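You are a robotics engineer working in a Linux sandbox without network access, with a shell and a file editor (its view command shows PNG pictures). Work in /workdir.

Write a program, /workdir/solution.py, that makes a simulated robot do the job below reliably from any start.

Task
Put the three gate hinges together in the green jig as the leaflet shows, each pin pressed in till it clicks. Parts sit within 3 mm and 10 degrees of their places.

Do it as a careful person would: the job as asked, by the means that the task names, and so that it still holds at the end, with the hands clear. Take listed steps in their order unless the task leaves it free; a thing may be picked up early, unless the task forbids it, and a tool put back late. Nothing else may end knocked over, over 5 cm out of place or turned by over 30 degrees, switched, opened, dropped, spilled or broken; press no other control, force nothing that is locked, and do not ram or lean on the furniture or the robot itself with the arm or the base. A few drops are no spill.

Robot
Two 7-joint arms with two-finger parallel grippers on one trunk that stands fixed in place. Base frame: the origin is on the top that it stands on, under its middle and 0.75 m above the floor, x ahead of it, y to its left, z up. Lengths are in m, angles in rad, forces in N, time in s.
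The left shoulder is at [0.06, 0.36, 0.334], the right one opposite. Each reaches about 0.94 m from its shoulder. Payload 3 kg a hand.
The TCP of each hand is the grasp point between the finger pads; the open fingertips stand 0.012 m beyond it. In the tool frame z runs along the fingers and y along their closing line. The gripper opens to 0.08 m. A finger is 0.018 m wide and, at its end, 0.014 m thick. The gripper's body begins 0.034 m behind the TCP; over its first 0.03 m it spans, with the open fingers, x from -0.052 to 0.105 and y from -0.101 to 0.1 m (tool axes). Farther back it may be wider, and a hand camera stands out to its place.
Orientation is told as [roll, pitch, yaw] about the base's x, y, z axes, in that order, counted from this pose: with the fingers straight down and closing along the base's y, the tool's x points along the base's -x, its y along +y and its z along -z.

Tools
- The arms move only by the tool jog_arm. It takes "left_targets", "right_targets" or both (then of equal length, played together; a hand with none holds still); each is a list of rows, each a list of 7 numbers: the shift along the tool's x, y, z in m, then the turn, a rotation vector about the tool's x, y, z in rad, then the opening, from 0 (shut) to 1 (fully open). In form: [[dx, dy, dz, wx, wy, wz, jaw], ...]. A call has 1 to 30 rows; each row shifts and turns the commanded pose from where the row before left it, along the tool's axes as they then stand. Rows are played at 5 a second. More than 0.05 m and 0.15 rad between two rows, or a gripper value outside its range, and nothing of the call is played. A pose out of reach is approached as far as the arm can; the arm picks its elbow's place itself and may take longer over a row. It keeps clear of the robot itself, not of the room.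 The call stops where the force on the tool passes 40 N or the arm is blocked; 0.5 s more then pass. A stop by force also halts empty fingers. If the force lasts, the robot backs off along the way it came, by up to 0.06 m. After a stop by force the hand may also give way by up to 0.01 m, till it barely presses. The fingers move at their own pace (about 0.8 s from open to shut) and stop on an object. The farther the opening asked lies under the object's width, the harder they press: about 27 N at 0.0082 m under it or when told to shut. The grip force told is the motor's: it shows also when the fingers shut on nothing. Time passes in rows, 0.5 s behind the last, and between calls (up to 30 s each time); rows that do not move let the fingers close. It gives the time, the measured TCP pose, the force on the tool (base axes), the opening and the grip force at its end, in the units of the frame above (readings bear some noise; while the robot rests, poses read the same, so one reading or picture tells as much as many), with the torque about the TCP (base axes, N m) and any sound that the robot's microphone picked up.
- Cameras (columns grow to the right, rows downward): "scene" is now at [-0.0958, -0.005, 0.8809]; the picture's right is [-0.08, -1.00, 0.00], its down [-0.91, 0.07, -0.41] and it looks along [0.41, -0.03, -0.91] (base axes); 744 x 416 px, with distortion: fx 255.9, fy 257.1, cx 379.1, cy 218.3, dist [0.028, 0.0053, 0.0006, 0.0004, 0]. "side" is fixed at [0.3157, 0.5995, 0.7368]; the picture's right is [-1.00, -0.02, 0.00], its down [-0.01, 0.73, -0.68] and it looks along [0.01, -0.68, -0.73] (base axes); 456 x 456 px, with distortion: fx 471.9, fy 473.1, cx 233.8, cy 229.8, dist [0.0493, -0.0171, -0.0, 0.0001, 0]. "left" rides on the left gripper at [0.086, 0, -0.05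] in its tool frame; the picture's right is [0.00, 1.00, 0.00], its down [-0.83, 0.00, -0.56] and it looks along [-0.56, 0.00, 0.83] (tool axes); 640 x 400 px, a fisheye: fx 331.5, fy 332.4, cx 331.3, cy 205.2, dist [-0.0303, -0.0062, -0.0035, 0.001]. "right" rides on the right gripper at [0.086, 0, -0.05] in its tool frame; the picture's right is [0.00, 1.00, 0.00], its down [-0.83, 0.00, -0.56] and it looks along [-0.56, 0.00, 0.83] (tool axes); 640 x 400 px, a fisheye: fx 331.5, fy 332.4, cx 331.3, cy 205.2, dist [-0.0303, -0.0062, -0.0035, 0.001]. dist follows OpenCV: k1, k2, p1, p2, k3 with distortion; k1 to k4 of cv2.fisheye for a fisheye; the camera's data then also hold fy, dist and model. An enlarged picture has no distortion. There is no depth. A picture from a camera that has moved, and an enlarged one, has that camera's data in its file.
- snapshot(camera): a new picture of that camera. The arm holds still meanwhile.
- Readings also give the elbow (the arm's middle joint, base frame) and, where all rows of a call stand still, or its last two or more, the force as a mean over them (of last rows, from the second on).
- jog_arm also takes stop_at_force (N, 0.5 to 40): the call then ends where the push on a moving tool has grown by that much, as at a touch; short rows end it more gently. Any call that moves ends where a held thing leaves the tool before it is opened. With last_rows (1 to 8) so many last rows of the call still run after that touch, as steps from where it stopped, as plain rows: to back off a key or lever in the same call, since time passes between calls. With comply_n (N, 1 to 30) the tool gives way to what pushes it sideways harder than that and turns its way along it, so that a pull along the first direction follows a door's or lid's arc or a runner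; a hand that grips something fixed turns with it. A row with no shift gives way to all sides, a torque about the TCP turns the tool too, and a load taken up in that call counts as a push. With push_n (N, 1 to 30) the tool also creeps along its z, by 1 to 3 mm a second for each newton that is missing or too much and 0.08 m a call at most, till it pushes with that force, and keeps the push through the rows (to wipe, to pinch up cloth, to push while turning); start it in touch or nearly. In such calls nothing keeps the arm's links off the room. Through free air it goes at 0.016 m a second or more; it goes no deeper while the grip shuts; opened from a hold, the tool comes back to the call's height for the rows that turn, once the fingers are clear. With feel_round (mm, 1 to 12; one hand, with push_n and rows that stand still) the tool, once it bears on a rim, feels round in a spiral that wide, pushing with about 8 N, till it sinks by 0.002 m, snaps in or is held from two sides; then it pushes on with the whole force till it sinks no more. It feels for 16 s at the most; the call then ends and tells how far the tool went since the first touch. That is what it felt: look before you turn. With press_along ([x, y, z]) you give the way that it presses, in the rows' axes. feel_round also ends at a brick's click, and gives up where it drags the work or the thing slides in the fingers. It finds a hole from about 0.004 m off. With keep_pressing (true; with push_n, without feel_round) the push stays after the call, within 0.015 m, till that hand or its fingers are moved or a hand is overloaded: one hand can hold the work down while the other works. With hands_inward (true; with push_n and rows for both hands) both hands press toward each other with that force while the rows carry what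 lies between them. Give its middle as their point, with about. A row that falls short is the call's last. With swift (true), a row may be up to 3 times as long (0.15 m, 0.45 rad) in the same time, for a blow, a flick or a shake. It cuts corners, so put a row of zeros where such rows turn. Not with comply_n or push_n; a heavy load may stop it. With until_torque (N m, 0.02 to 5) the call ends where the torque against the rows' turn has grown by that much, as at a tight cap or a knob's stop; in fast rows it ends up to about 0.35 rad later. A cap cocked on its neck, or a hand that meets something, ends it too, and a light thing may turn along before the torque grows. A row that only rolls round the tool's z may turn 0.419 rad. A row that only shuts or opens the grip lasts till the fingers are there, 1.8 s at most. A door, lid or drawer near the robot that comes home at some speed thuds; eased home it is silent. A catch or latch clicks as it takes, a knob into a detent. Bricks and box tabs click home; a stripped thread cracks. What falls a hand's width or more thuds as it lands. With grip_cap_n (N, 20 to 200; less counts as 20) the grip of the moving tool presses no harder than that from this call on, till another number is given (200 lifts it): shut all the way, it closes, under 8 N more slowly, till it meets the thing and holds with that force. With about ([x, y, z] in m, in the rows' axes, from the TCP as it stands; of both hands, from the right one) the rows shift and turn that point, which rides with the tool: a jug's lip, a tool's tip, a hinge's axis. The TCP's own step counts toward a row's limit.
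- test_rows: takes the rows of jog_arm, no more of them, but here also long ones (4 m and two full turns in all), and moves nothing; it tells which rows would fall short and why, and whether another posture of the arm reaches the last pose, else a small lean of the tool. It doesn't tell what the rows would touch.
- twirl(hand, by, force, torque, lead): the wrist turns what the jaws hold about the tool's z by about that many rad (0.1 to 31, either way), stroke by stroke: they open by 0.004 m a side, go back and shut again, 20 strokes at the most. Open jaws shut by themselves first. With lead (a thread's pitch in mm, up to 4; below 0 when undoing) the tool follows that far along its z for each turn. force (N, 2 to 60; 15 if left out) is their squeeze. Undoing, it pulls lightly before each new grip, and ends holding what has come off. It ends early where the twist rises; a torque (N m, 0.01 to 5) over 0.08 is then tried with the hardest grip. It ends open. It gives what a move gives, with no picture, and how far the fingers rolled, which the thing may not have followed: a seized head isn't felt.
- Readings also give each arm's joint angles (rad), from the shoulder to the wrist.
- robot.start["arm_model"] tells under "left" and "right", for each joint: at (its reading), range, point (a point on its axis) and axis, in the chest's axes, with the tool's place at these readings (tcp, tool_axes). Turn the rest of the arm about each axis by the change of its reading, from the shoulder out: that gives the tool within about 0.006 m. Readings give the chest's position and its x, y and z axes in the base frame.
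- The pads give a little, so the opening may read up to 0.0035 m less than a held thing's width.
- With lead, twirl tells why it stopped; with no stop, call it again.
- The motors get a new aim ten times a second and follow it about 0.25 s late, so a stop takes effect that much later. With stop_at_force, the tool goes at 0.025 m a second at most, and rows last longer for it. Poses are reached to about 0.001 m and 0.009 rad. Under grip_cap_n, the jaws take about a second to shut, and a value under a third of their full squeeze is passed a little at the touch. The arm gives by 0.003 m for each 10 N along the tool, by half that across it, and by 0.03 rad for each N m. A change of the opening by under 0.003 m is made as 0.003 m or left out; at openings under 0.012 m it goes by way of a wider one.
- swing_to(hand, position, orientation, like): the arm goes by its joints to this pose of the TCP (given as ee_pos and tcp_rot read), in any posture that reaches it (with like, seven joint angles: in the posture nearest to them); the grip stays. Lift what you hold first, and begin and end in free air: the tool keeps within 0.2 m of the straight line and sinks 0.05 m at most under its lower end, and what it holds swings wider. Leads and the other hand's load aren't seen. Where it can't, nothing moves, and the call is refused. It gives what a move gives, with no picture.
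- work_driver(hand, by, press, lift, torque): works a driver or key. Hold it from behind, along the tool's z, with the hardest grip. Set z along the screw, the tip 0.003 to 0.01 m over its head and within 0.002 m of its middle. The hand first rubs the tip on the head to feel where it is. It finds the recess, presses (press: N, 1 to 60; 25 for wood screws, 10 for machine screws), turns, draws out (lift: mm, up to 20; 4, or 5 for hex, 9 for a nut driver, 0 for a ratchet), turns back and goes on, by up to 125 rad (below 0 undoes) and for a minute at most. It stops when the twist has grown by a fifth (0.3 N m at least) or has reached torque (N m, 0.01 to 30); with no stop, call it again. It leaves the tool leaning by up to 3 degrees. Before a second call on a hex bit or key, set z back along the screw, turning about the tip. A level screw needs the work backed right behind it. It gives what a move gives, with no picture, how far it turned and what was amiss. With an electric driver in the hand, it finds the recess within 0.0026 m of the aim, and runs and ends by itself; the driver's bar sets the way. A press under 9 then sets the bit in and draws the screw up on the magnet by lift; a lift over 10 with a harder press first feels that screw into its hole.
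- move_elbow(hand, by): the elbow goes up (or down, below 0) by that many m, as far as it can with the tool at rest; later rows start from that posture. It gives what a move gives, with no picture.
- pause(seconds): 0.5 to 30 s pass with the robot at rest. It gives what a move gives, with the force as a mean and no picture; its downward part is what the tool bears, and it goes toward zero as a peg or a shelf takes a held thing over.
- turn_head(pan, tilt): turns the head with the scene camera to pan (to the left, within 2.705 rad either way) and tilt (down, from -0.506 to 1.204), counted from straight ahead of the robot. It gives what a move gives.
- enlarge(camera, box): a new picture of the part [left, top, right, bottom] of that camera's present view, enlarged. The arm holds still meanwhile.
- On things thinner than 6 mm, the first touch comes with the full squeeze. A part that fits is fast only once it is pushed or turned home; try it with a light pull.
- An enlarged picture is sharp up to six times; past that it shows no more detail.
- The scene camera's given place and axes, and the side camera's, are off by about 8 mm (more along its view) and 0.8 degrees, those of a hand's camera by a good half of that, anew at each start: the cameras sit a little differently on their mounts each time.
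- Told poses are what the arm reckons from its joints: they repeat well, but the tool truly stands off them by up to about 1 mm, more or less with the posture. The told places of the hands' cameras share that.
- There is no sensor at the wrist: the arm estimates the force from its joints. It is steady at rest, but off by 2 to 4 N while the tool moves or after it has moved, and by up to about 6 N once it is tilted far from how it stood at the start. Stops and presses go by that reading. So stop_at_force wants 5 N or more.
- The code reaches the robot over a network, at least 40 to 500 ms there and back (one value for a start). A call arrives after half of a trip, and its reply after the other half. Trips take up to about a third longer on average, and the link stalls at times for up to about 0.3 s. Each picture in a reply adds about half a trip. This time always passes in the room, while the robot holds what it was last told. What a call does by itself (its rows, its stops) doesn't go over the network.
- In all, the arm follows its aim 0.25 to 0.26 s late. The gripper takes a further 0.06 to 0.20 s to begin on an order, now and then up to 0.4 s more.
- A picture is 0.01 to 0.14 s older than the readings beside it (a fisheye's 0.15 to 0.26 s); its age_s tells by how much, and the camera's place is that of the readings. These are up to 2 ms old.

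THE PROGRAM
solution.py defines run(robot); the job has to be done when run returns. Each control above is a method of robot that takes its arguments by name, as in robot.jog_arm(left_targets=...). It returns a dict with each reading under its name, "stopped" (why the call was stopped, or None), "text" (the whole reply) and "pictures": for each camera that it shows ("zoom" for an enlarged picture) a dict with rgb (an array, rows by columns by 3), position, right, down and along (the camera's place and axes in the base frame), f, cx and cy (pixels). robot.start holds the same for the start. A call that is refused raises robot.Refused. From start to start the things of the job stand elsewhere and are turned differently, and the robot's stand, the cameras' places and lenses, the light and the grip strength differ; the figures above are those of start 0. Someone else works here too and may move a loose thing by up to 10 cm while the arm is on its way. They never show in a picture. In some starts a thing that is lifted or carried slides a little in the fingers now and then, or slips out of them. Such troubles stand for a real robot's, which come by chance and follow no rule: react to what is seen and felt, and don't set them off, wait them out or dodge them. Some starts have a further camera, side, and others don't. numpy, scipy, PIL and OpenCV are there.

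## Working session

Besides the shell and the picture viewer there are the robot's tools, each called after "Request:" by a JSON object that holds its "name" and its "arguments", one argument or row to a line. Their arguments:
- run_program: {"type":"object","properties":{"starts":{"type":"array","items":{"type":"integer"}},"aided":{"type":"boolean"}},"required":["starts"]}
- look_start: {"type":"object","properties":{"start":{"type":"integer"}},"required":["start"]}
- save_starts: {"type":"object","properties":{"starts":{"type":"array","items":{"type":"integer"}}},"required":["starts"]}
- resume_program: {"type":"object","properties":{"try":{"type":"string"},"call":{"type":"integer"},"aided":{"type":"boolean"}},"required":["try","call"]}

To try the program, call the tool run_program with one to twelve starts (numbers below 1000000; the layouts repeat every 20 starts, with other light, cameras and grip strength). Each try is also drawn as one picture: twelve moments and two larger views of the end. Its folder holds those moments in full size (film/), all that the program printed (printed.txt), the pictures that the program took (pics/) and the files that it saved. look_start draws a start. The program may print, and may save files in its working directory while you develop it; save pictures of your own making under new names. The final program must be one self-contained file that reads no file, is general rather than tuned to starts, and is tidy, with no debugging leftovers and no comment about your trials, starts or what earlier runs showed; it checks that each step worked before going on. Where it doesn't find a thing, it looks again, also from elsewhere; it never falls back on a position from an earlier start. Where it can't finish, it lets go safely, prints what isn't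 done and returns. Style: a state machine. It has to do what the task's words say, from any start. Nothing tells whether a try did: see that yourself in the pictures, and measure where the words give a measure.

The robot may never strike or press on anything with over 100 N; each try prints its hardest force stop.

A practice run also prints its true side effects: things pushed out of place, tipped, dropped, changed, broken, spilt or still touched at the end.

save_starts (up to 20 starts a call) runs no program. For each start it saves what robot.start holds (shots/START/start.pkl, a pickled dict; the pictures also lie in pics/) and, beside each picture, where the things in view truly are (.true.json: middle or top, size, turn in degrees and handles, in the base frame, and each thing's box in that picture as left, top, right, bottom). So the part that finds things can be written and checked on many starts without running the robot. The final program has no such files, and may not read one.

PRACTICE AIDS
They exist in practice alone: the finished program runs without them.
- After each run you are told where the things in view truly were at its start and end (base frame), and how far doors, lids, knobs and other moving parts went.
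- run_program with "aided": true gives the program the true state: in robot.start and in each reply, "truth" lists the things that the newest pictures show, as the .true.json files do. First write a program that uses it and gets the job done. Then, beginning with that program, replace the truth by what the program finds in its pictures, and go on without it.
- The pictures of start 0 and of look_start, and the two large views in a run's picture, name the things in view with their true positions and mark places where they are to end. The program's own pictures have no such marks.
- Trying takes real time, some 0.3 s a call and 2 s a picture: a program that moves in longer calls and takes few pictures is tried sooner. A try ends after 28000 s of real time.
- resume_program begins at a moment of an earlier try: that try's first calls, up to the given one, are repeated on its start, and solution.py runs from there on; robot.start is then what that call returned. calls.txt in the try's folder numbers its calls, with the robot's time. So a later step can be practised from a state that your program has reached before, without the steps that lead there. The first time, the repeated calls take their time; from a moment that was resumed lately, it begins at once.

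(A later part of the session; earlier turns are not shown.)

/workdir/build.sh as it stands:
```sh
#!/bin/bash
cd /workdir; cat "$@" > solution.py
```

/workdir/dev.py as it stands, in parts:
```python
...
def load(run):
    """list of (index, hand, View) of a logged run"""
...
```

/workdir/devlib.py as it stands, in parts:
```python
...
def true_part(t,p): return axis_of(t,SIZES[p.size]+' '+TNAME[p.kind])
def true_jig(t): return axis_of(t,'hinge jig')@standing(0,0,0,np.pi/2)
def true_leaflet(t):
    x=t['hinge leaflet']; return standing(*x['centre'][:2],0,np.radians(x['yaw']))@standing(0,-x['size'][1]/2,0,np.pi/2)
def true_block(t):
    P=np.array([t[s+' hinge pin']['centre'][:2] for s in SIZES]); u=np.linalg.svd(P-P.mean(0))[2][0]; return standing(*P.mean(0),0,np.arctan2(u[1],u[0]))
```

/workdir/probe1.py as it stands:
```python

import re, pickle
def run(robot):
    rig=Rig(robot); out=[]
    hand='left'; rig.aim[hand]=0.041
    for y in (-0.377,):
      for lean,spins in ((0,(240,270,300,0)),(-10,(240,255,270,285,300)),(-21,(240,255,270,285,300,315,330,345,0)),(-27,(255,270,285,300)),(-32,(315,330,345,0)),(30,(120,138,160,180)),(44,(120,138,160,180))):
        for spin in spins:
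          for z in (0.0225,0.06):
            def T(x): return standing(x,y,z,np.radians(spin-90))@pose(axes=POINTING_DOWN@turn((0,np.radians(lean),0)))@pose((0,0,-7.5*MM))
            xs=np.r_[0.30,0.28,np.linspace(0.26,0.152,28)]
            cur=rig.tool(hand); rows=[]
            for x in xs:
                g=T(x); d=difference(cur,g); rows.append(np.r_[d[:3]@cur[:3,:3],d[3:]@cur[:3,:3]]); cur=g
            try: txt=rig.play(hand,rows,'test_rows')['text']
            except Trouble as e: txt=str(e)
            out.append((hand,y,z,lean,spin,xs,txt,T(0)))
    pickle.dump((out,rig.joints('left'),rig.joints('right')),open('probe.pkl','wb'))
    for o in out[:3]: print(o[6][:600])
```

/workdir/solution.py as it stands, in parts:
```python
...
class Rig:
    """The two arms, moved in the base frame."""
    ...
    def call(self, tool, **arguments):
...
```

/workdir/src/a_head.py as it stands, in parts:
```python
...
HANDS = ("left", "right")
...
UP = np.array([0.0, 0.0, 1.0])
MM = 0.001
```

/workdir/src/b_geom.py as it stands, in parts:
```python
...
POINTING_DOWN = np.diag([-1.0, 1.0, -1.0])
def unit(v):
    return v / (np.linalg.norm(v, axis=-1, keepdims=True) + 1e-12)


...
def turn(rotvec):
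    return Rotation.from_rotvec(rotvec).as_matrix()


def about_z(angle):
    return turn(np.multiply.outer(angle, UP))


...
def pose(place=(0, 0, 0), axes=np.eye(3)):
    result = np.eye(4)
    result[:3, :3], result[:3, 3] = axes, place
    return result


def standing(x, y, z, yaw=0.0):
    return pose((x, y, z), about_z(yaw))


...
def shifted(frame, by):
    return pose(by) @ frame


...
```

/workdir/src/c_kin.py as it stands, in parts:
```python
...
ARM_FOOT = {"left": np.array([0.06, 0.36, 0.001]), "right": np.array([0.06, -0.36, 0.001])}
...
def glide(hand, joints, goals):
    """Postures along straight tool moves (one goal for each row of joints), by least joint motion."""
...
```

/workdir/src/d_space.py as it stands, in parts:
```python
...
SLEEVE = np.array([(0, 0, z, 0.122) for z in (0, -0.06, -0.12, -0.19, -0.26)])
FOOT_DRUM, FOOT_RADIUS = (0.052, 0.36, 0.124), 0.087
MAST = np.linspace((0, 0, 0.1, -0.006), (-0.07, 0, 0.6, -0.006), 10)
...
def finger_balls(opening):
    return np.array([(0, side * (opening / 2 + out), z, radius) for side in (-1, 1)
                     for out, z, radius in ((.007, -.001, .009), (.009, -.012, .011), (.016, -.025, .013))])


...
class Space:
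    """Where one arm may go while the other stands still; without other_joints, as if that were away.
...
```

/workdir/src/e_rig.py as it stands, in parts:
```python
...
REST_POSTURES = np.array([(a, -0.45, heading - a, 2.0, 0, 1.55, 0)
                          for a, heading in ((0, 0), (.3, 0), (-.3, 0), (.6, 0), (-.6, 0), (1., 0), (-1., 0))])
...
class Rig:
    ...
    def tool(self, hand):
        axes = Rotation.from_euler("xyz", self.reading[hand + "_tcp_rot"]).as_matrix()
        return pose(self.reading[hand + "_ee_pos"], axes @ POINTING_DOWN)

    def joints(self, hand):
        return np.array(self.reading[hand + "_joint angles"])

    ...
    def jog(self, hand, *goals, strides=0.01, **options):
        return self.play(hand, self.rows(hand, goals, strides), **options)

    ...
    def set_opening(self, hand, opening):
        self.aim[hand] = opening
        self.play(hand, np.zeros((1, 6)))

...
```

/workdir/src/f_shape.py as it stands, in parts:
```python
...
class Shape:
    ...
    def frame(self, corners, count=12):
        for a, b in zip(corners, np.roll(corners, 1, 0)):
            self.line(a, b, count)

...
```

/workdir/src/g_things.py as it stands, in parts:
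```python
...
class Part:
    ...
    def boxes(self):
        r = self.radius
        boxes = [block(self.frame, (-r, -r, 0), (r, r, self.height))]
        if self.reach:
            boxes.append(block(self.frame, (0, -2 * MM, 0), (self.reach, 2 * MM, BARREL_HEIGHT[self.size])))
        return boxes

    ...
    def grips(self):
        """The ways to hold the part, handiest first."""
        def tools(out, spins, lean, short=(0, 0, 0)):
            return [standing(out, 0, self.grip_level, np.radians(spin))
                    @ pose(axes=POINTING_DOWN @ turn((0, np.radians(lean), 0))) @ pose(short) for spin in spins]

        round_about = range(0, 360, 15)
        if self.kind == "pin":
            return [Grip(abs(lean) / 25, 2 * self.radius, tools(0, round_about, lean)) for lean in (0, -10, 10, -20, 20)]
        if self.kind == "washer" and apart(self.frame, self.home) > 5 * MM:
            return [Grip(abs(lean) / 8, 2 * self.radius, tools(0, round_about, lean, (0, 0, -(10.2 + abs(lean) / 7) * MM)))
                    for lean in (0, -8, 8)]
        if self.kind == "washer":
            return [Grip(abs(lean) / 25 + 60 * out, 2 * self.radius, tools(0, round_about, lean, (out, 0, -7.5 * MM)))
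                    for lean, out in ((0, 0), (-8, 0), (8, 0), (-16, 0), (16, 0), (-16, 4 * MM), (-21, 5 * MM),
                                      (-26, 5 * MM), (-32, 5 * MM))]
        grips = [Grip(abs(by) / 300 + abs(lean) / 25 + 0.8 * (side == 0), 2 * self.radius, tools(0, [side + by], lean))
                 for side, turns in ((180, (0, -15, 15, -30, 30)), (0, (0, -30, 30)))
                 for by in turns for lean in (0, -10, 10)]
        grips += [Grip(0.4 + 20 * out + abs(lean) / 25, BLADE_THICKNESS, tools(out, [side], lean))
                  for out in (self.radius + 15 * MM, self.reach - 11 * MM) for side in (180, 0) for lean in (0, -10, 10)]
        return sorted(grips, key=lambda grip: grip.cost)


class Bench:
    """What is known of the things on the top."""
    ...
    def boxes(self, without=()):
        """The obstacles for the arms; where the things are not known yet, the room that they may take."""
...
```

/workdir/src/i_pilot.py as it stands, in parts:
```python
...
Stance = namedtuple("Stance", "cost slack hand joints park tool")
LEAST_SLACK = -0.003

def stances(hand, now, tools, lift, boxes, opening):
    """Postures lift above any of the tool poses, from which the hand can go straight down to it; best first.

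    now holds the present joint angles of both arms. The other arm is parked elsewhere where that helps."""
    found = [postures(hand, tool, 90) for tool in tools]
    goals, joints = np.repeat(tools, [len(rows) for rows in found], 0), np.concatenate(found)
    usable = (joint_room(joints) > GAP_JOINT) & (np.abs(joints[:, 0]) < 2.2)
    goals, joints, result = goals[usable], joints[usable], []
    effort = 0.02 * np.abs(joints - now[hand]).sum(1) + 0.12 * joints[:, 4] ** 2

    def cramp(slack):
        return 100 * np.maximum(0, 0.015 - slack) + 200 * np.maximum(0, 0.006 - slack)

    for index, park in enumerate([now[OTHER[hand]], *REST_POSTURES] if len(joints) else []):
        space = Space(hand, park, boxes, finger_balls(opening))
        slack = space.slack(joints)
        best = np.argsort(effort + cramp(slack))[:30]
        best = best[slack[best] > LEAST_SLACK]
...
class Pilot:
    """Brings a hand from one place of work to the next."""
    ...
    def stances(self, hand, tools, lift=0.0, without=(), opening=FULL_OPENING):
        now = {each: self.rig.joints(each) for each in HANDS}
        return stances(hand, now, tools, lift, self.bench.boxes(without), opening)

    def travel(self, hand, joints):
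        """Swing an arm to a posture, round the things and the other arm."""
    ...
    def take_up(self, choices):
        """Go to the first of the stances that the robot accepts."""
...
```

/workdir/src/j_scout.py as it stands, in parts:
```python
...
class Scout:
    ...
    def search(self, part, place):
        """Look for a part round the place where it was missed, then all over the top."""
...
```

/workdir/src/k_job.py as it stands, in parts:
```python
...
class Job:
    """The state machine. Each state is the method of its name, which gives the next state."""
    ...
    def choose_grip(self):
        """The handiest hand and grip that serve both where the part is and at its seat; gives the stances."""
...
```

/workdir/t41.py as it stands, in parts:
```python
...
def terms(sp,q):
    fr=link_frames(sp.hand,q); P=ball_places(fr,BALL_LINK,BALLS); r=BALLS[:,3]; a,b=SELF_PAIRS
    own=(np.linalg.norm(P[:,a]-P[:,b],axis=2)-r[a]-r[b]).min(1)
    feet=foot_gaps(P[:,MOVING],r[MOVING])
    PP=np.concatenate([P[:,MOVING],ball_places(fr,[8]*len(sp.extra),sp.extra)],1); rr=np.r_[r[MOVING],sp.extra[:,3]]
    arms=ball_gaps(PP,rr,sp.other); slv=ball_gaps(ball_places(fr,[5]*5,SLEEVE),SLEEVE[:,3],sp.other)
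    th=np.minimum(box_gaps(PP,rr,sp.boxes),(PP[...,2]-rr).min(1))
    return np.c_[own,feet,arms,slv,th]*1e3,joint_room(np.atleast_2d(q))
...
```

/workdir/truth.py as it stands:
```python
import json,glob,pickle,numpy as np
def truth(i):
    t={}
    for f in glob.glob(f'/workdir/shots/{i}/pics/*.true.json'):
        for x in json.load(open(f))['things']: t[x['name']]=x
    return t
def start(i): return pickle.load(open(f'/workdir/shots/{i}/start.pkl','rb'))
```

```bash
cd /workdir && python3 - <<'E'
s=open('probe1.py').read()
s=s.replace("    hand='left'; rig.aim[hand]=0.041\n","""    hand='left'; rig.aim[hand]=0.041
    for h in HANDS: rig.jog(h,shifted(rig.tool(h),max(0,.37-rig.tool(h)[2,3])*UP),strides=.04)
    B=Bench(); P=Pilot(rig,B); P.travel('left',REST_POSTURES[0]); P.travel('right',REST_POSTURES[1])
    B.leaflet=standing(0.473-0.096,-0.101,0,0); B.surveyed=True
    T=pose((0.30,-0.357,0.2),about_z(np.radians(-160))@POINTING_DOWN@turn((0,-.35,0)))
    P.take_up(P.stances('left',[T])); rig.set_opening('left',0.041); print(rig.joints('left'),rig.joints('right'))
""")
open('probe1.py','w').write(s)
E
./build.sh src/[a-k]_*.py probe1.py; python3 -c "import solution"
```

```text
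(no output)
```

Request:
{"name": "run_program", "arguments": {
  "starts": [6]
}}

```text
start 6: the program ran to its end; ended at 24 s after 79 calls; force stops 0; side effects: none; picture: runs/020_start6/film.png
truly, at the start (base frame, m): hinge jig middle [0.205, -0.073, 0.014], turned -20.0 degrees; small lower leaf middle [0.14, 0.11, 0.032], turned -95.0 degrees; small nylon washer middle [0.18, -0.437, 0.023], turned -94.0 degrees; small upper leaf middle [0.284, 0.239, 0.039], turned -95.0 degrees; medium lower leaf middle [0.155, 0.249, 0.036], turned -95.0 degrees; medium nylon washer middle [0.187, -0.318, 0.023], turned -94.0 degrees; medium upper leaf middle [0.275, 0.169, 0.043], turned -95.0 degrees; large lower leaf middle [0.153, 0.179, 0.039], turned -95.0 degrees; large nylon washer middle [0.184, -0.377, 0.023], turned -94.0 degrees; large upper leaf middle [0.266, 0.1, 0.048], turned -95.0 degrees; small hinge pin middle [0.264, -0.382, 0.037], turned -4.0 degrees; medium hinge pin middle [0.26, -0.442, 0.037], turned -4.0 degrees; large hinge pin middle [0.267, -0.322, 0.037], turned -4.0 degrees; hinge leaflet middle [0.473, -0.101, 0.133], turned -91.0 degrees; hinge leaf board middle [0.21, 0.175, 0.006], turned -95.0 degrees
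truly, at the end (base frame, m): hinge jig middle [0.205, -0.073, 0.014], turned -20.0 degrees; small lower leaf middle [0.14, 0.11, 0.032], turned -95.0 degrees; small nylon washer middle [0.18, -0.437, 0.023], turned -94.0 degrees; small upper leaf middle [0.284, 0.239, 0.039], turned -95.0 degrees; medium lower leaf middle [0.155, 0.249, 0.036], turned -95.0 degrees; medium nylon washer middle [0.187, -0.318, 0.023], turned -94.0 degrees; medium upper leaf middle [0.275, 0.169, 0.043], turned -95.0 degrees; large lower leaf middle [0.153, 0.179, 0.039], turned -95.0 degrees; large nylon washer middle [0.184, -0.377, 0.023], turned -94.0 degrees; large upper leaf middle [0.266, 0.1, 0.048], turned -95.0 degrees; small hinge pin middle [0.264, -0.382, 0.037], turned -4.0 degrees; medium hinge pin middle [0.26, -0.442, 0.037], turned -4.0 degrees; large hinge pin middle [0.267, -0.322, 0.037], turned -4.0 degrees; hinge pin board middle [0.224, -0.38, 0.014], turned -94.0 degrees; hinge leaflet middle [0.473, -0.101, 0.133], turned -91.0 degrees
[ 0.836  0.888  0.524  1.196 -0.052  1.145 -1.583] [ 0.278 -0.447 -0.281  2.     0.009  1.548 -0.007]
left hand would fall short: row 15, 16, 17, 18, 19, 20, 21, 22, 23, 24, 25, 26, 27, 28, 29, 30 (row 15: the arm would meet the robot's body; short by 0.003 m and 0.0 rad; no clear posture reaches the last pose from here)
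left hand would fall short: row 16, 17, 18, 19, 20, 21, 22, 23, 24, 25, 26, 27, 28, 29, 30 (row 16: the arm would meet the other arm; short by 0.005 m and 0.0 rad; no clear posture reaches the last pose from here)
left hand would fall short: row 16, 17, 18, 19, 20, 21, 22, 23, 24, 25, 26, 27, 28, 29, 30 (row 16: the arm would meet the robot's body; short by 0.004 m and 0.0 rad; no clear posture reaches the last pose from here)
```

```bash
cd /workdir && cat > t44.py <<'E'
from dev import *
import re
exec(open('t41.py').read().split('for n,size')[0])
out,ql,qr=pickle.load(open('runs/020_start6/probe.pkl','rb'))
sp=Space('left',qr,[],finger_balls(.041)); D=[]
for hand,y,z,lean,spin,xs,txt,T in out:
    m=re.search(r'\(row (\d+): ([^;]*); short by ([\d.]+)',txt)
    if not m: print(lean,spin,z,txt[:80]); continue
    k=int(m.group(1))-1; x=xs[k]+float(m.group(3))
    q=glide('left',ql,shifted(T,(.3,0,0)))[0,-1]; q=glide('left',q,shifted(T,(x,0,0)))[0,-1]
    t,jr=terms(sp,q); D.append((shifted(T,(x,0,0)),q,m.group(2)))
    print(lean,spin-90,z,'x %.3f'%x,m.group(2)[-12:],np.round(t[0,1:4]),'j%.2f'%jr[0])
pickle.dump(D,open('bound.pkl','wb'))
E
python3 t44.py
```

```text
0 150 0.0225 x 0.215 robot's body [ 9. 11. -5.] j0.61
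0 150 0.06 x 0.213 he other arm [25.  8. -2.] j0.68
0 180 0.0225 x 0.212 robot's body [  8.  -4. -10.] j0.63
0 180 0.06 x 0.212 robot's body [21. -6. -6.] j0.70
0 210 0.0225 x 0.212 robot's body [ 14.  23. -13.] j0.65
0 210 0.06 x 0.212 robot's body [20. 15. -9.] j0.72
0 -90 0.0225 x 0.261 robot's body [18. 52. 17.] j0.62
0 -90 0.06 x 0.261 robot's body [18. 41. 21.] j0.69
-10 150 0.0225 x 0.203 robot's body [23. 15. -3.] j0.52
-10 150 0.06 x 0.203 robot's body [26. 16.  4.] j0.58
-10 165 0.0225 x 0.201 robot's body [21.  6.  1.] j0.55
-10 165 0.06 x 0.204 robot's body [25.  8. 11.] j0.62
-10 180 0.0225 x 0.201 robot's body [21.  6.  5.] j0.59
-10 180 0.06 x 0.204 he other arm [25.  5. 13.] j0.66
-10 195 0.0225 x 0.203 robot's body [22. 14.  8.] j0.63
-10 195 0.06 x 0.203 he other arm [25.  8. 12.] j0.70
-10 210 0.0225 x 0.200 robot's body [19. 22.  5.] j0.67
-10 210 0.06 x 0.203 he other arm [23. 17. 11.] j0.74
-21 150 0.0225 x 0.370 is stretched [ 50. 462. 488.] j-8.36
-21 150 0.06 x 0.353 is stretched [ 23. 232. 202.] j-13.82
-21 165 0.0225 x 0.343 is stretched [135. 163. 152.] j-0.48
-21 165 0.06 x 0.331 is stretched [154. 141. 107.] j0.37
-21 180 0.0225 x 0.189 robot's body [23. 22. 18.] j0.55
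-21 180 0.06 x 0.189 robot's body [24. 17. 27.] j0.60
-21 195 0.0225 x 0.191 robot's body [26. 26. 25.] j0.60
-21 195 0.06 x 0.191 robot's body [26. 21. 30.] j0.67
-21 210 0.0225 x 0.190 robot's body [24. 30. 24.] j0.66
-21 210 0.06 x 0.190 robot's body [24. 24. 27.] j0.73
-21 225 0.0225 x 0.215 robot's body [24. 60. 36.] j0.69
-21 225 0.06 x 0.215 robot's body [24. 54. 40.] j0.77
-21 240 0.0225 x 0.240 robot's body [26. 67. 45.] j0.72
-21 240 0.06 x 0.240 robot's body [26. 56. 50.] j0.80
-21 255 0.0225 x 0.256 robot's body [23. 63. 45.] j0.74
-21 255 0.06 x 0.256 robot's body [23. 52. 51.] j0.82
-21 -90 0.0225 x 0.264 robot's body [20. 57. 39.] j0.76
-21 -90 0.06 x 0.264 robot's body [20. 45. 42.] j0.84
-27 165 0.0225 x 0.362 is stretched [155. 439. 485.] j-8.52
-27 165 0.06 x 0.346 is stretched [-49. 173. 221.] j-12.73
-27 180 0.0225 x 0.322 is stretched [148. 149. 147.] j0.27
-27 180 0.06 x 0.314 is stretched [150. 153. 124.] j0.46
-27 195 0.0225 x 0.184 robot's body [26. 34. 34.] j0.57
-27 195 0.06 x 0.184 robot's body [26. 29. 37.] j0.65
-27 210 0.0225 x 0.186 robot's body [26. 38. 32.] j0.64
-27 210 0.06 x 0.187 robot's body [27. 33. 37.] j0.71
-32 225 0.0225 x 0.206 robot's body [27. 68. 45.] j0.66
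-32 225 0.06 x 0.206 robot's body [27. 62. 52.] j0.74
-32 240 0.0225 x 0.232 robot's body [26. 76. 49.] j0.69
-32 240 0.06 x 0.232 robot's body [26. 63. 56.] j0.78
-32 255 0.0225 x 0.252 robot's body [23. 71. 47.] j0.72
-32 255 0.06 x 0.252 robot's body [23. 59. 53.] j0.75
-32 -90 0.0225 x 0.262 robot's body [19. 62. 38.] j0.61
-32 -90 0.06 x 0.262 robot's body [19. 48. 43.] j0.65
30 30 0.0225 x 0.335 he shoulder) [134. 164. 176.] j-0.92
30 30 0.06 x 0.326 he shoulder) [129. 149. 154.] j-0.87
30 48 0.0225 x 0.316 he shoulder) [123. 157. 152.] j-0.51
30 48 0.06 x 0.311 he shoulder) [118. 145. 153.] j-0.48
30 70 0.0225 x 0.248 robot's body [25. 72. 95.] j0.17
30 70 0.06 x 0.248 robot's body [25. 60. 97.] j0.17
30 90 0.0225 x 0.261 robot's body [17. 60. 96.] j0.64
30 90 0.06 x 0.261 robot's body [17. 46. 96.] j0.71
44 30 0.0225 x 0.340 he shoulder) [159. 185. 207.] j-1.06
44 30 0.06 x 0.330 he shoulder) [154. 171. 178.] j-1.00
44 48 0.0225 x 0.322 he shoulder) [137. 172. 180.] j-0.67
44 48 0.06 x 0.316 he shoulder) [132. 162. 178.] j-0.62
44 70 0.0225 x 0.240 robot's body [ 24.  84. 118.] j0.14
44 70 0.06 x 0.240 robot's body [ 24.  67. 114.] j0.15
44 90 0.0225 x 0.261 robot's body [ 19.  71. 130.] j0.32
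44 90 0.06 x 0.261 robot's body [ 19.  56. 125.] j0.37
```

```bash
cd /workdir && cat > probe2.py <<'E'

def run(robot):
    rig=Rig(robot); hand='left'
    for h in HANDS: rig.jog(h,shifted(rig.tool(h),max(0,.37-rig.tool(h)[2,3])*UP),strides=.04)
    B=Bench(); P=Pilot(rig,B); P.travel('left',REST_POSTURES[0]); P.travel('right',REST_POSTURES[1])
    B.leaflet=standing(0.473-0.096,-0.101,0,0); B.surveyed=True
    board=standing(0.224,-0.38,0,np.radians(-4))
    T=board@pose((0.0,0.115,0.018),about_z(np.radians(90))@POINTING_DOWN@turn((0,.42,0)))
    print(T)
    rig.set_opening('left',0.0)
    P.take_up(P.stances('left',[shifted(T,.13*UP)],opening=0))
    r=rig.jog(hand,T,stop_at_force=8); print(r['left_ee_pos'],r['left_force'],r['stopped'])
    for k in range(1,8):
        r=rig.jog(hand,shifted(T,board[:3,1]*-0.005*k),strides=.002,stop_at_force=12); print(r['left_ee_pos'],r['left_force'],r['stopped'])
        if r['stopped']: break
    rig.jog(hand,T); rig.jog(hand,shifted(T,.13*UP)); rig.call('snapshot',camera='scene')
E
./build.sh src/[a-k]_*.py probe2.py; python3 -c "
from solution import *
print(about_z(np.radians(90))@POINTING_DOWN@turn((0,.42,0)))"
```

```text
[[-2.02746473e-16 -1.00000000e+00 -9.05410087e-17]
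 [-9.13088940e-01  2.22044605e-16 -4.07760453e-01]
 [ 4.07760453e-01  0.00000000e+00 -9.13088940e-01]]
```

Request:
{"name": "run_program", "arguments": {
  "starts": [6]
}}

```text
start 6: the program ran to its end; ended at 37 s after 21 calls; force stops 0; side effects: none; picture: runs/021_start6/film.png
truly, at the start (base frame, m): hinge jig middle [0.205, -0.073, 0.014], turned -20.0 degrees; small lower leaf middle [0.14, 0.11, 0.032], turned -95.0 degrees; small nylon washer middle [0.18, -0.437, 0.023], turned -94.0 degrees; small upper leaf middle [0.284, 0.239, 0.039], turned -95.0 degrees; medium lower leaf middle [0.155, 0.249, 0.036], turned -95.0 degrees; medium nylon washer middle [0.187, -0.318, 0.023], turned -94.0 degrees; medium upper leaf middle [0.275, 0.169, 0.043], turned -95.0 degrees; large lower leaf middle [0.153, 0.179, 0.039], turned -95.0 degrees; large nylon washer middle [0.184, -0.377, 0.023], turned -94.0 degrees; large upper leaf middle [0.266, 0.1, 0.048], turned -95.0 degrees; small hinge pin middle [0.264, -0.382, 0.037], turned -4.0 degrees; medium hinge pin middle [0.26, -0.442, 0.037], turned -4.0 degrees; large hinge pin middle [0.267, -0.322, 0.037], turned -4.0 degrees; hinge leaflet middle [0.473, -0.101, 0.133], turned -91.0 degrees; hinge leaf board middle [0.21, 0.175, 0.006], turned -95.0 degrees
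truly, at the end (base frame, m): hinge jig middle [0.205, -0.073, 0.014], turned -20.0 degrees; small lower leaf middle [0.14, 0.11, 0.032], turned -95.0 degrees; small nylon washer middle [0.18, -0.462, 0.023], turned -93.0 degrees; small upper leaf middle [0.284, 0.239, 0.039], turned -95.0 degrees; medium lower leaf middle [0.155, 0.249, 0.036], turned -95.0 degrees; medium nylon washer middle [0.186, -0.342, 0.023], turned -93.0 degrees; medium upper leaf middle [0.275, 0.169, 0.043], turned -95.0 degrees; large lower leaf middle [0.153, 0.179, 0.039], turned -95.0 degrees; large nylon washer middle [0.183, -0.402, 0.023], turned -93.0 degrees; large upper leaf middle [0.266, 0.1, 0.048], turned -95.0 degrees; small hinge pin middle [0.262, -0.405, 0.037], turned -2.0 degrees; medium hinge pin middle [0.259, -0.465, 0.037], turned -2.0 degrees; large hinge pin middle [0.264, -0.345, 0.037], turned -2.0 degrees; hinge pin board middle [0.222, -0.404, 0.014], turned -92.0 degrees; hinge leaflet middle [0.473, -0.101, 0.133], turned -91.0 degrees
[[-0.06369386 -0.99756405 -0.02844393  0.23202199]
 [-0.9108647   0.06975647 -0.40676717 -0.26528013]
 [ 0.40776045  0.         -0.91308894  0.018     ]
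 [ 0.          0.          0.          1.        ]]
[0.2319, -0.2653, 0.0174] [2.7, 0.4, -0.7] None
[0.2324, -0.2689, 0.0184] [1.2, 3.9, 0.2] None
[0.2302, -0.2756, 0.0178] [1.8, 4.2, -0.7] None
[0.2311, -0.28, 0.019] [1.0, 3.0, 0.9] None
[0.2315, -0.2855, 0.0191] [0.7, 6.4, 1.8] None
[0.2303, -0.2915, 0.0189] [0.7, 1.5, 3.7] None
[0.2302, -0.2924, 0.0192] [1.9, 6.9, 5.4] None
[0.2302, -0.2924, 0.0192] [1.7, 7.2, 5.4] None
```

```bash
cd /workdir && cat scan.py | head -30; grep -l "left the tool" runs/*/printed.txt; for f in $(grep -l "left the tool" runs/*/printed.txt); do echo $f; grep -B3 -A1 "left the tool" $f | cut -c1-300; done | head -60
```

```text
import pickle,sys,numpy as np
for run in sys.argv[1:]:
    L=pickle.load(open(f'{run}/log.pkl','rb')); last={}; t=0; print('==',run, list(L[0][2]['pictures']))
    for i,(n,k,r) in enumerate(L):
        t=r.get('time_s',t)
        if r.get('stopped') and 'left the tool' in r['stopped']: print('  SLIP',i,t,n)
        for x in r.get('truth',[]):
            c=np.array(x['centre']); nm=x['name']
            if nm in last:
                d=c-last[nm][0]
                if (np.linalg.norm(d[:2])>.004 and abs(d[2])<.003 and x['foot_top_z'][0]<.03) : print('  ',i,'%.0fs'%t,nm,last[nm],'->',c,x['yaw'],x['tilt'])
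            last[nm]=(c,x['yaw'],i)
runs/016_start5/printed.txt
runs/016_start7/printed.txt
runs/016_start9/printed.txt
runs/016_start5/printed.txt
# stored [-0.6 0.2 0.8 | 0.0 -0.0 0.0] q 0.54
# grip miss [-0.9 -0.5 0.2 | 0.0 0.1 0.1]
  [95] 112s jog_arm r  p[0.2305, 0.3205, 0.0527] r[0.0, 0.002, -3.138] F[-1.8, 0.1, 1.1] w0.0228 
  [96] 114s jog_arm r  p[0.2308, 0.3202, 0.1023] r[0.0, 0.002, -3.138] F[-1.4, -0.6, 0.2] w0.0 stopped in row 6 (right hand): the held thing left the tool
# held [0.3 0.1 0.3 | 0.1 -0.4 -2.7] q 0.28 at [-0.4 0.7 0.4 | 0.0 0.0 0.0]
runs/016_start7/printed.txt
  [69] 97s jog_arm r  p[0.2074, 0.2269, 0.0944] r[0.002, -0.005, 2.934] F[-1.6, -1.2, -3.0] w0.0199 
# held [-0.1 -0.5 -0.1 | -0.3 -0.3 0.1] q 0.68 at [1.1 -0.2 -0.4 | 0.0 0.0 0.0]
  [71] 100s swing_to r  p[0.2371, 0.178, 0.0982] r[-0.032, -0.04, 2.124] F[-0.2, -1.1, -2.5] w0.0199 dq 0.01 
  [72] 102s swing_to r  p[0.3185, -0.0679, 0.0839] r[-0.004, -0.002, 0.115] F[-1.3, -0.8, 0.5] w0.0 dq 0.20 stopped (right hand): the held thing left the tool
# stopped (right hand): the held thing left the tool; the commanded pose is now the measured one
  [73] 104s swing_to r  p[0.3188, -0.1004, 0.0836] r[0.0, 0.0, -0.167] F[0.1, -1.7, -0.4] w0.0 dq 0.06 
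runs/016_start9/printed.txt
# stored [-0.1 -0.3 0.0 | 0.1 0.0 0.2] q 0.62
# grip miss [-0.3 -0.9 0.6 | 0.0 0.0 0.0]
  [68] 93s jog_arm r  p[0.2117, 0.1704, 0.0447] r[0.0, 0.0, 3.07] F[0.0, 0.1, 1.1] w0.0198 
  [69] 95s jog_arm r  p[0.2125, 0.1706, 0.0946] r[0.0, 0.0, 3.07] F[-1.6, -0.3, 0.8] w0.0 stopped in row 6 (right hand): the held thing left the tool
# held [0.3 -0.0 1.0 | -0.0 -1.2 -1.8] q 0.21 at [0.9 0.9 0.6 | 0.0 0.0 0.0]
--
# stored [-0.1 0.2 -0.1 | -0.0 -0.0 0.0] q 0.76
# grip miss [0.4 0.4 0.2 | 0.4 -0.1 0.0]
  [154] 205s jog_arm l  p[0.2838, -0.288, 0.0567] r[0.0, -0.007, -1.361] F[2.1, 1.3, 0.6] w0.0118 
  [155] 207s jog_arm l  p[0.2834, -0.2883, 0.1027] r[-0.004, -0.009, -1.361] F[0.0, 0.6, 1.0] w0.0 stopped in row 6 (left hand): the held thing left the tool
# held [-0.1 -0.1 -0.6 | -0.0 0.1 0.0] q 0.31 at [0.2 0.6 -0.6 | 0.0 0.0 0.0]
```

```bash
cd /workdir && for d in runs/018*; do echo $d; awk '/^=====/{n=$2" "$3} /^# check/{print n, $0}' $d/printed.txt | sed -e 's/# check//' -e 's/small/s/;s/medium/m/;s/large/l/' | paste - - ; done
```

```text
runs/018_start40
s lower  [-0.2 0.5 -0.5 | -0.1 0.2 -0.0] q 0.63	m lower  [0.0 0.2 -0.3 | 0.0 0.3 -0.6] q 0.71
l lower  [-0.3 0.2 -0.7 | 0.4 0.3 -0.0] q 0.60	s pin  [-0.2 0.0 -0.2 | -0.1 0.0 -0.0] q 0.85
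m pin  [-0.1 -0.0 -0.2 | -0.3 0.4 0.0] q 0.83	l pin  [-0.1 0.2 -0.9 | -0.1 -0.1 -0.0] q 0.84
s washer  [-0.4 -0.4 0.3 | 0.1 0.0 -0.0] q 0.84	m washer  [0.2 0.5 -0.7 | -0.1 -0.0 0.0] q 0.83
l washer  [0.3 1.0 -0.4 | 0.0 0.1 0.0] q 0.84	s upper  [0.3 -0.7 -0.4 | 0.8 -0.4 -0.4] q 0.64
m upper  [-0.1 -0.1 -0.6 | 0.3 0.1 -0.3] q 0.61	l upper  [0.4 0.1 -0.2 | 0.0 -0.1 0.3] q 0.57
runs/018_start46
s lower  [-0.2 -0.4 0.2 | 0.0 -0.1 -0.2] q 0.73	m lower  [0.2 0.0 -0.5 | -0.2 -0.2 -0.2] q 0.62
l lower  [0.7 0.2 -0.7 | -0.2 0.3 1.4] q 0.59	s pin  [-0.3 -0.3 -0.3 | 0.1 -0.2 0.0] q 0.85
m pin  [0.5 0.2 -0.5 | -0.0 0.1 -0.0] q 0.78	l pin  [0.6 0.0 -0.2 | -0.1 -0.0 0.0] q 0.86
s washer  [0.1 -0.2 -0.3 | -0.0 -0.1 -0.0] q 0.84	m washer  [0.8 0.2 0.2 | -0.0 0.0 0.0] q 0.80
s upper  [0.8 -0.5 -0.8 | 0.4 -0.3 0.2] q 0.70	m upper  [1.1 -0.9 -0.4 | 0.6 0.5 0.3] q 0.59
runs/018_start55
s lower  [-0.1 0.3 -0.0 | -0.2 -0.1 -0.5] q 0.57	m lower  [-0.4 -0.3 0.2 | 0.2 0.0 -0.8] q 0.58
l lower  [0.0 0.5 -0.2 | -0.2 -0.1 -0.2] q 0.55	s pin  [-0.6 -0.3 -0.3 | 0.3 -0.1 -0.0] q 0.81
m pin  [0.4 -0.2 0.0 | 0.3 0.1 0.0] q 0.82	l pin  [0.5 0.1 -0.1 | 0.2 0.4 -0.0] q 0.78
s washer  [-0.2 -0.3 0.1 | -0.0 -0.0 -0.0] q 0.80	m washer  [-0.2 -0.0 0.0 | -0.0 -0.1 0.0] q 0.84
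l washer  [0.7 0.5 -0.0 | 0.0 0.0 -0.0] q 0.87	s upper  [0.1 -0.4 -0.4 | 0.3 0.2 -0.2] q 0.71
m upper  [0.7 -0.0 -1.1 | 0.5 0.1 1.5] q 0.50	l upper  [0.5 0.4 -1.2 | 0.2 0.2 -0.0] q 0.53
runs/018_start59
s lower  [0.4 0.0 -0.8 | -0.1 0.1 -0.2] q 0.73	m lower  [0.0 -0.1 -0.3 | 0.0 -0.0 -0.2] q 0.69
l lower  [0.2 -0.0 -0.0 | -0.0 0.2 0.2] q 0.67	s pin  [0.2 0.2 -0.2 | 0.0 0.0 0.0] q 0.82
m pin  [-0.6 0.1 -0.0 | 0.1 -0.2 -0.0] q 0.73	l pin  [0.4 0.0 -0.2 | -0.0 0.4 0.0] q 0.77
m washer  [0.4 0.4 -0.0 | 0.1 0.1 -0.0] q 0.77	l washer  [0.5 0.7 0.0 | 0.0 0.1 0.0] q 0.77
m upper  [-0.3 0.2 -0.7 | -0.0 -0.8 0.8] q 0.63	l upper  [0.2 -0.1 -0.8 | -0.1 -0.2 0.1] q 0.49
```

```bash
cd /workdir && cp -r src src_v1 && python3 - <<'E'
import re
def sub(f,a,b,n=1):
    s=open(f).read(); assert s.count(a)>=1,(f,a); open(f,'w').write(s.replace(a,b) if n==0 else s.replace(a,b,n))
f='src/d_space.py'
sub(f,"FOOT_DRUM, FOOT_RADIUS = (0.052, 0.36, 0.124), 0.087","FOOT_DRUM, FOOT_RADIUS = (0.052, 0.36, 0.124), 0.094")
f='src/i_pilot.py'
sub(f,"    effort = 0.02 * np.abs(joints - now[hand]).sum(1) + 0.12 * joints[:, 4] ** 2\n",
      "    effort = 0.02 * np.abs(joints - now[hand]).sum(1) + 0.12 * joints[:, 4] ** 2 + 2 * np.maximum(0, joints[:, 3] - 2.8)\n")
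sub(f,"LEAST_SLACK = -0.003","LEAST_SLACK = -0.002")
f='src/g_things.py'
sub(f,"""                    for lean, out in ((0, 0), (-8, 0), (8, 0), (-16, 0), (16, 0), (-16, 4 * MM), (-21, 5 * MM),
                                      (-26, 5 * MM), (-32, 5 * MM))]""","""                    for lean, out in ((0, 0), (-8, 0), (8, 0), (-16, 0), (16, 0), (-16, 4 * MM), (-21, 5 * MM))]""")
E
cat > offplan.py <<'E'
# offline: grips chosen for all layouts
from dev import *
import sys
for f in sorted(glob.glob('/workdir/src/[j-k]_*.py')): exec(compile(open(f).read(),f,'exec'))
for n in map(int,sys.argv[1:]):
    t=truth(n); job=Job.__new__(Job); B=job.bench=Bench()
    class P:
        def stances(s,hand,tools,lift=0.,without=(),opening=.08): return stances(hand,{h:REST_POSTURES[0] for h in HANDS},tools,lift,B.boxes(without),opening)
    job.pilot=P(); B.jig=true_jig(t); B.leaflet=true_leaflet(t); B.pin_block=true_block(t); B.surveyed=True; out=[]; t0=time.time()
    for p in B.parts: p.frame=p.home=true_part(t,p)
    for p in B.parts:
        job.part=p
        if p.name=='small washer':
            W=[q for q in B.parts if q.kind=='washer']; d=min(np.linalg.norm(q.frame[:2,3]-ARM_FOOT['right'][:2]) for q in W)
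            if d<.153:
                u=unit(B.pin_block[:3,3]*(1,1,0)-np.mean([q.frame[:3,3] for q in W],0)*(1,1,0))*min(.035,.17-d); out.append('slide%.0f'%(np.linalg.norm(u)*1e3))
                for q in W: q.frame=q.home=shifted(q.frame,u)
                B.pin_block=shifted(B.pin_block,u)
        try:
            c=job.choose_grip()
            if c[0].slack<.008 or job.grip.cost>.5: out.append('%s%d:%s%d s%.0f'%(p.kind[0],p.size,job.hand[0],job.grip_name[1],c[0].slack*1e3))
        except Trouble: out.append('%s%d:NONE'%(p.kind[0],p.size))
        p.seated=True; p.frame=B.jig@p.seat
    print(n,'%.0fs'%(time.time()-t0),*out,flush=True)
E
export OMP_NUM_THREADS=1 OPENBLAS_NUM_THREADS=1; (timeout 560 python3 offplan.py 6 19 14 15 3 9 0 1 2 4 > o1.txt &  timeout 560 python3 offplan.py 17 18 5 7 8 10 11 12 13 16 > o2.txt; wait); cat o1.txt o2.txt
```

```text
6 23s l1:r32 s8 p1:l3 s17 slide35 w1:l3 s17 w2:l3 s15
19 15s l1:r30 s14 slide35 w0:l3 s16 w2:l3 s16
14 6s slide31 w0:l3 s15
15 10s l1:r30 s14 slide24 w0:l3 s16
3 15s slide25 w2:l3 s17
9 8s slide28
0 10s w0:l3 s10 w2:l3 s16
1 5s
2 4s
4 8s
17 12s slide18 w0:l3 s17
18 10s slide19 w1:l3 s19
5 8s
7 12s w0:l3 s15 w2:l3 s17
8 18s w0:r3 s18
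10 15s p1:l3 s16
11 11s
12 5s
13 12s w0:l3 s16
16 4s
```

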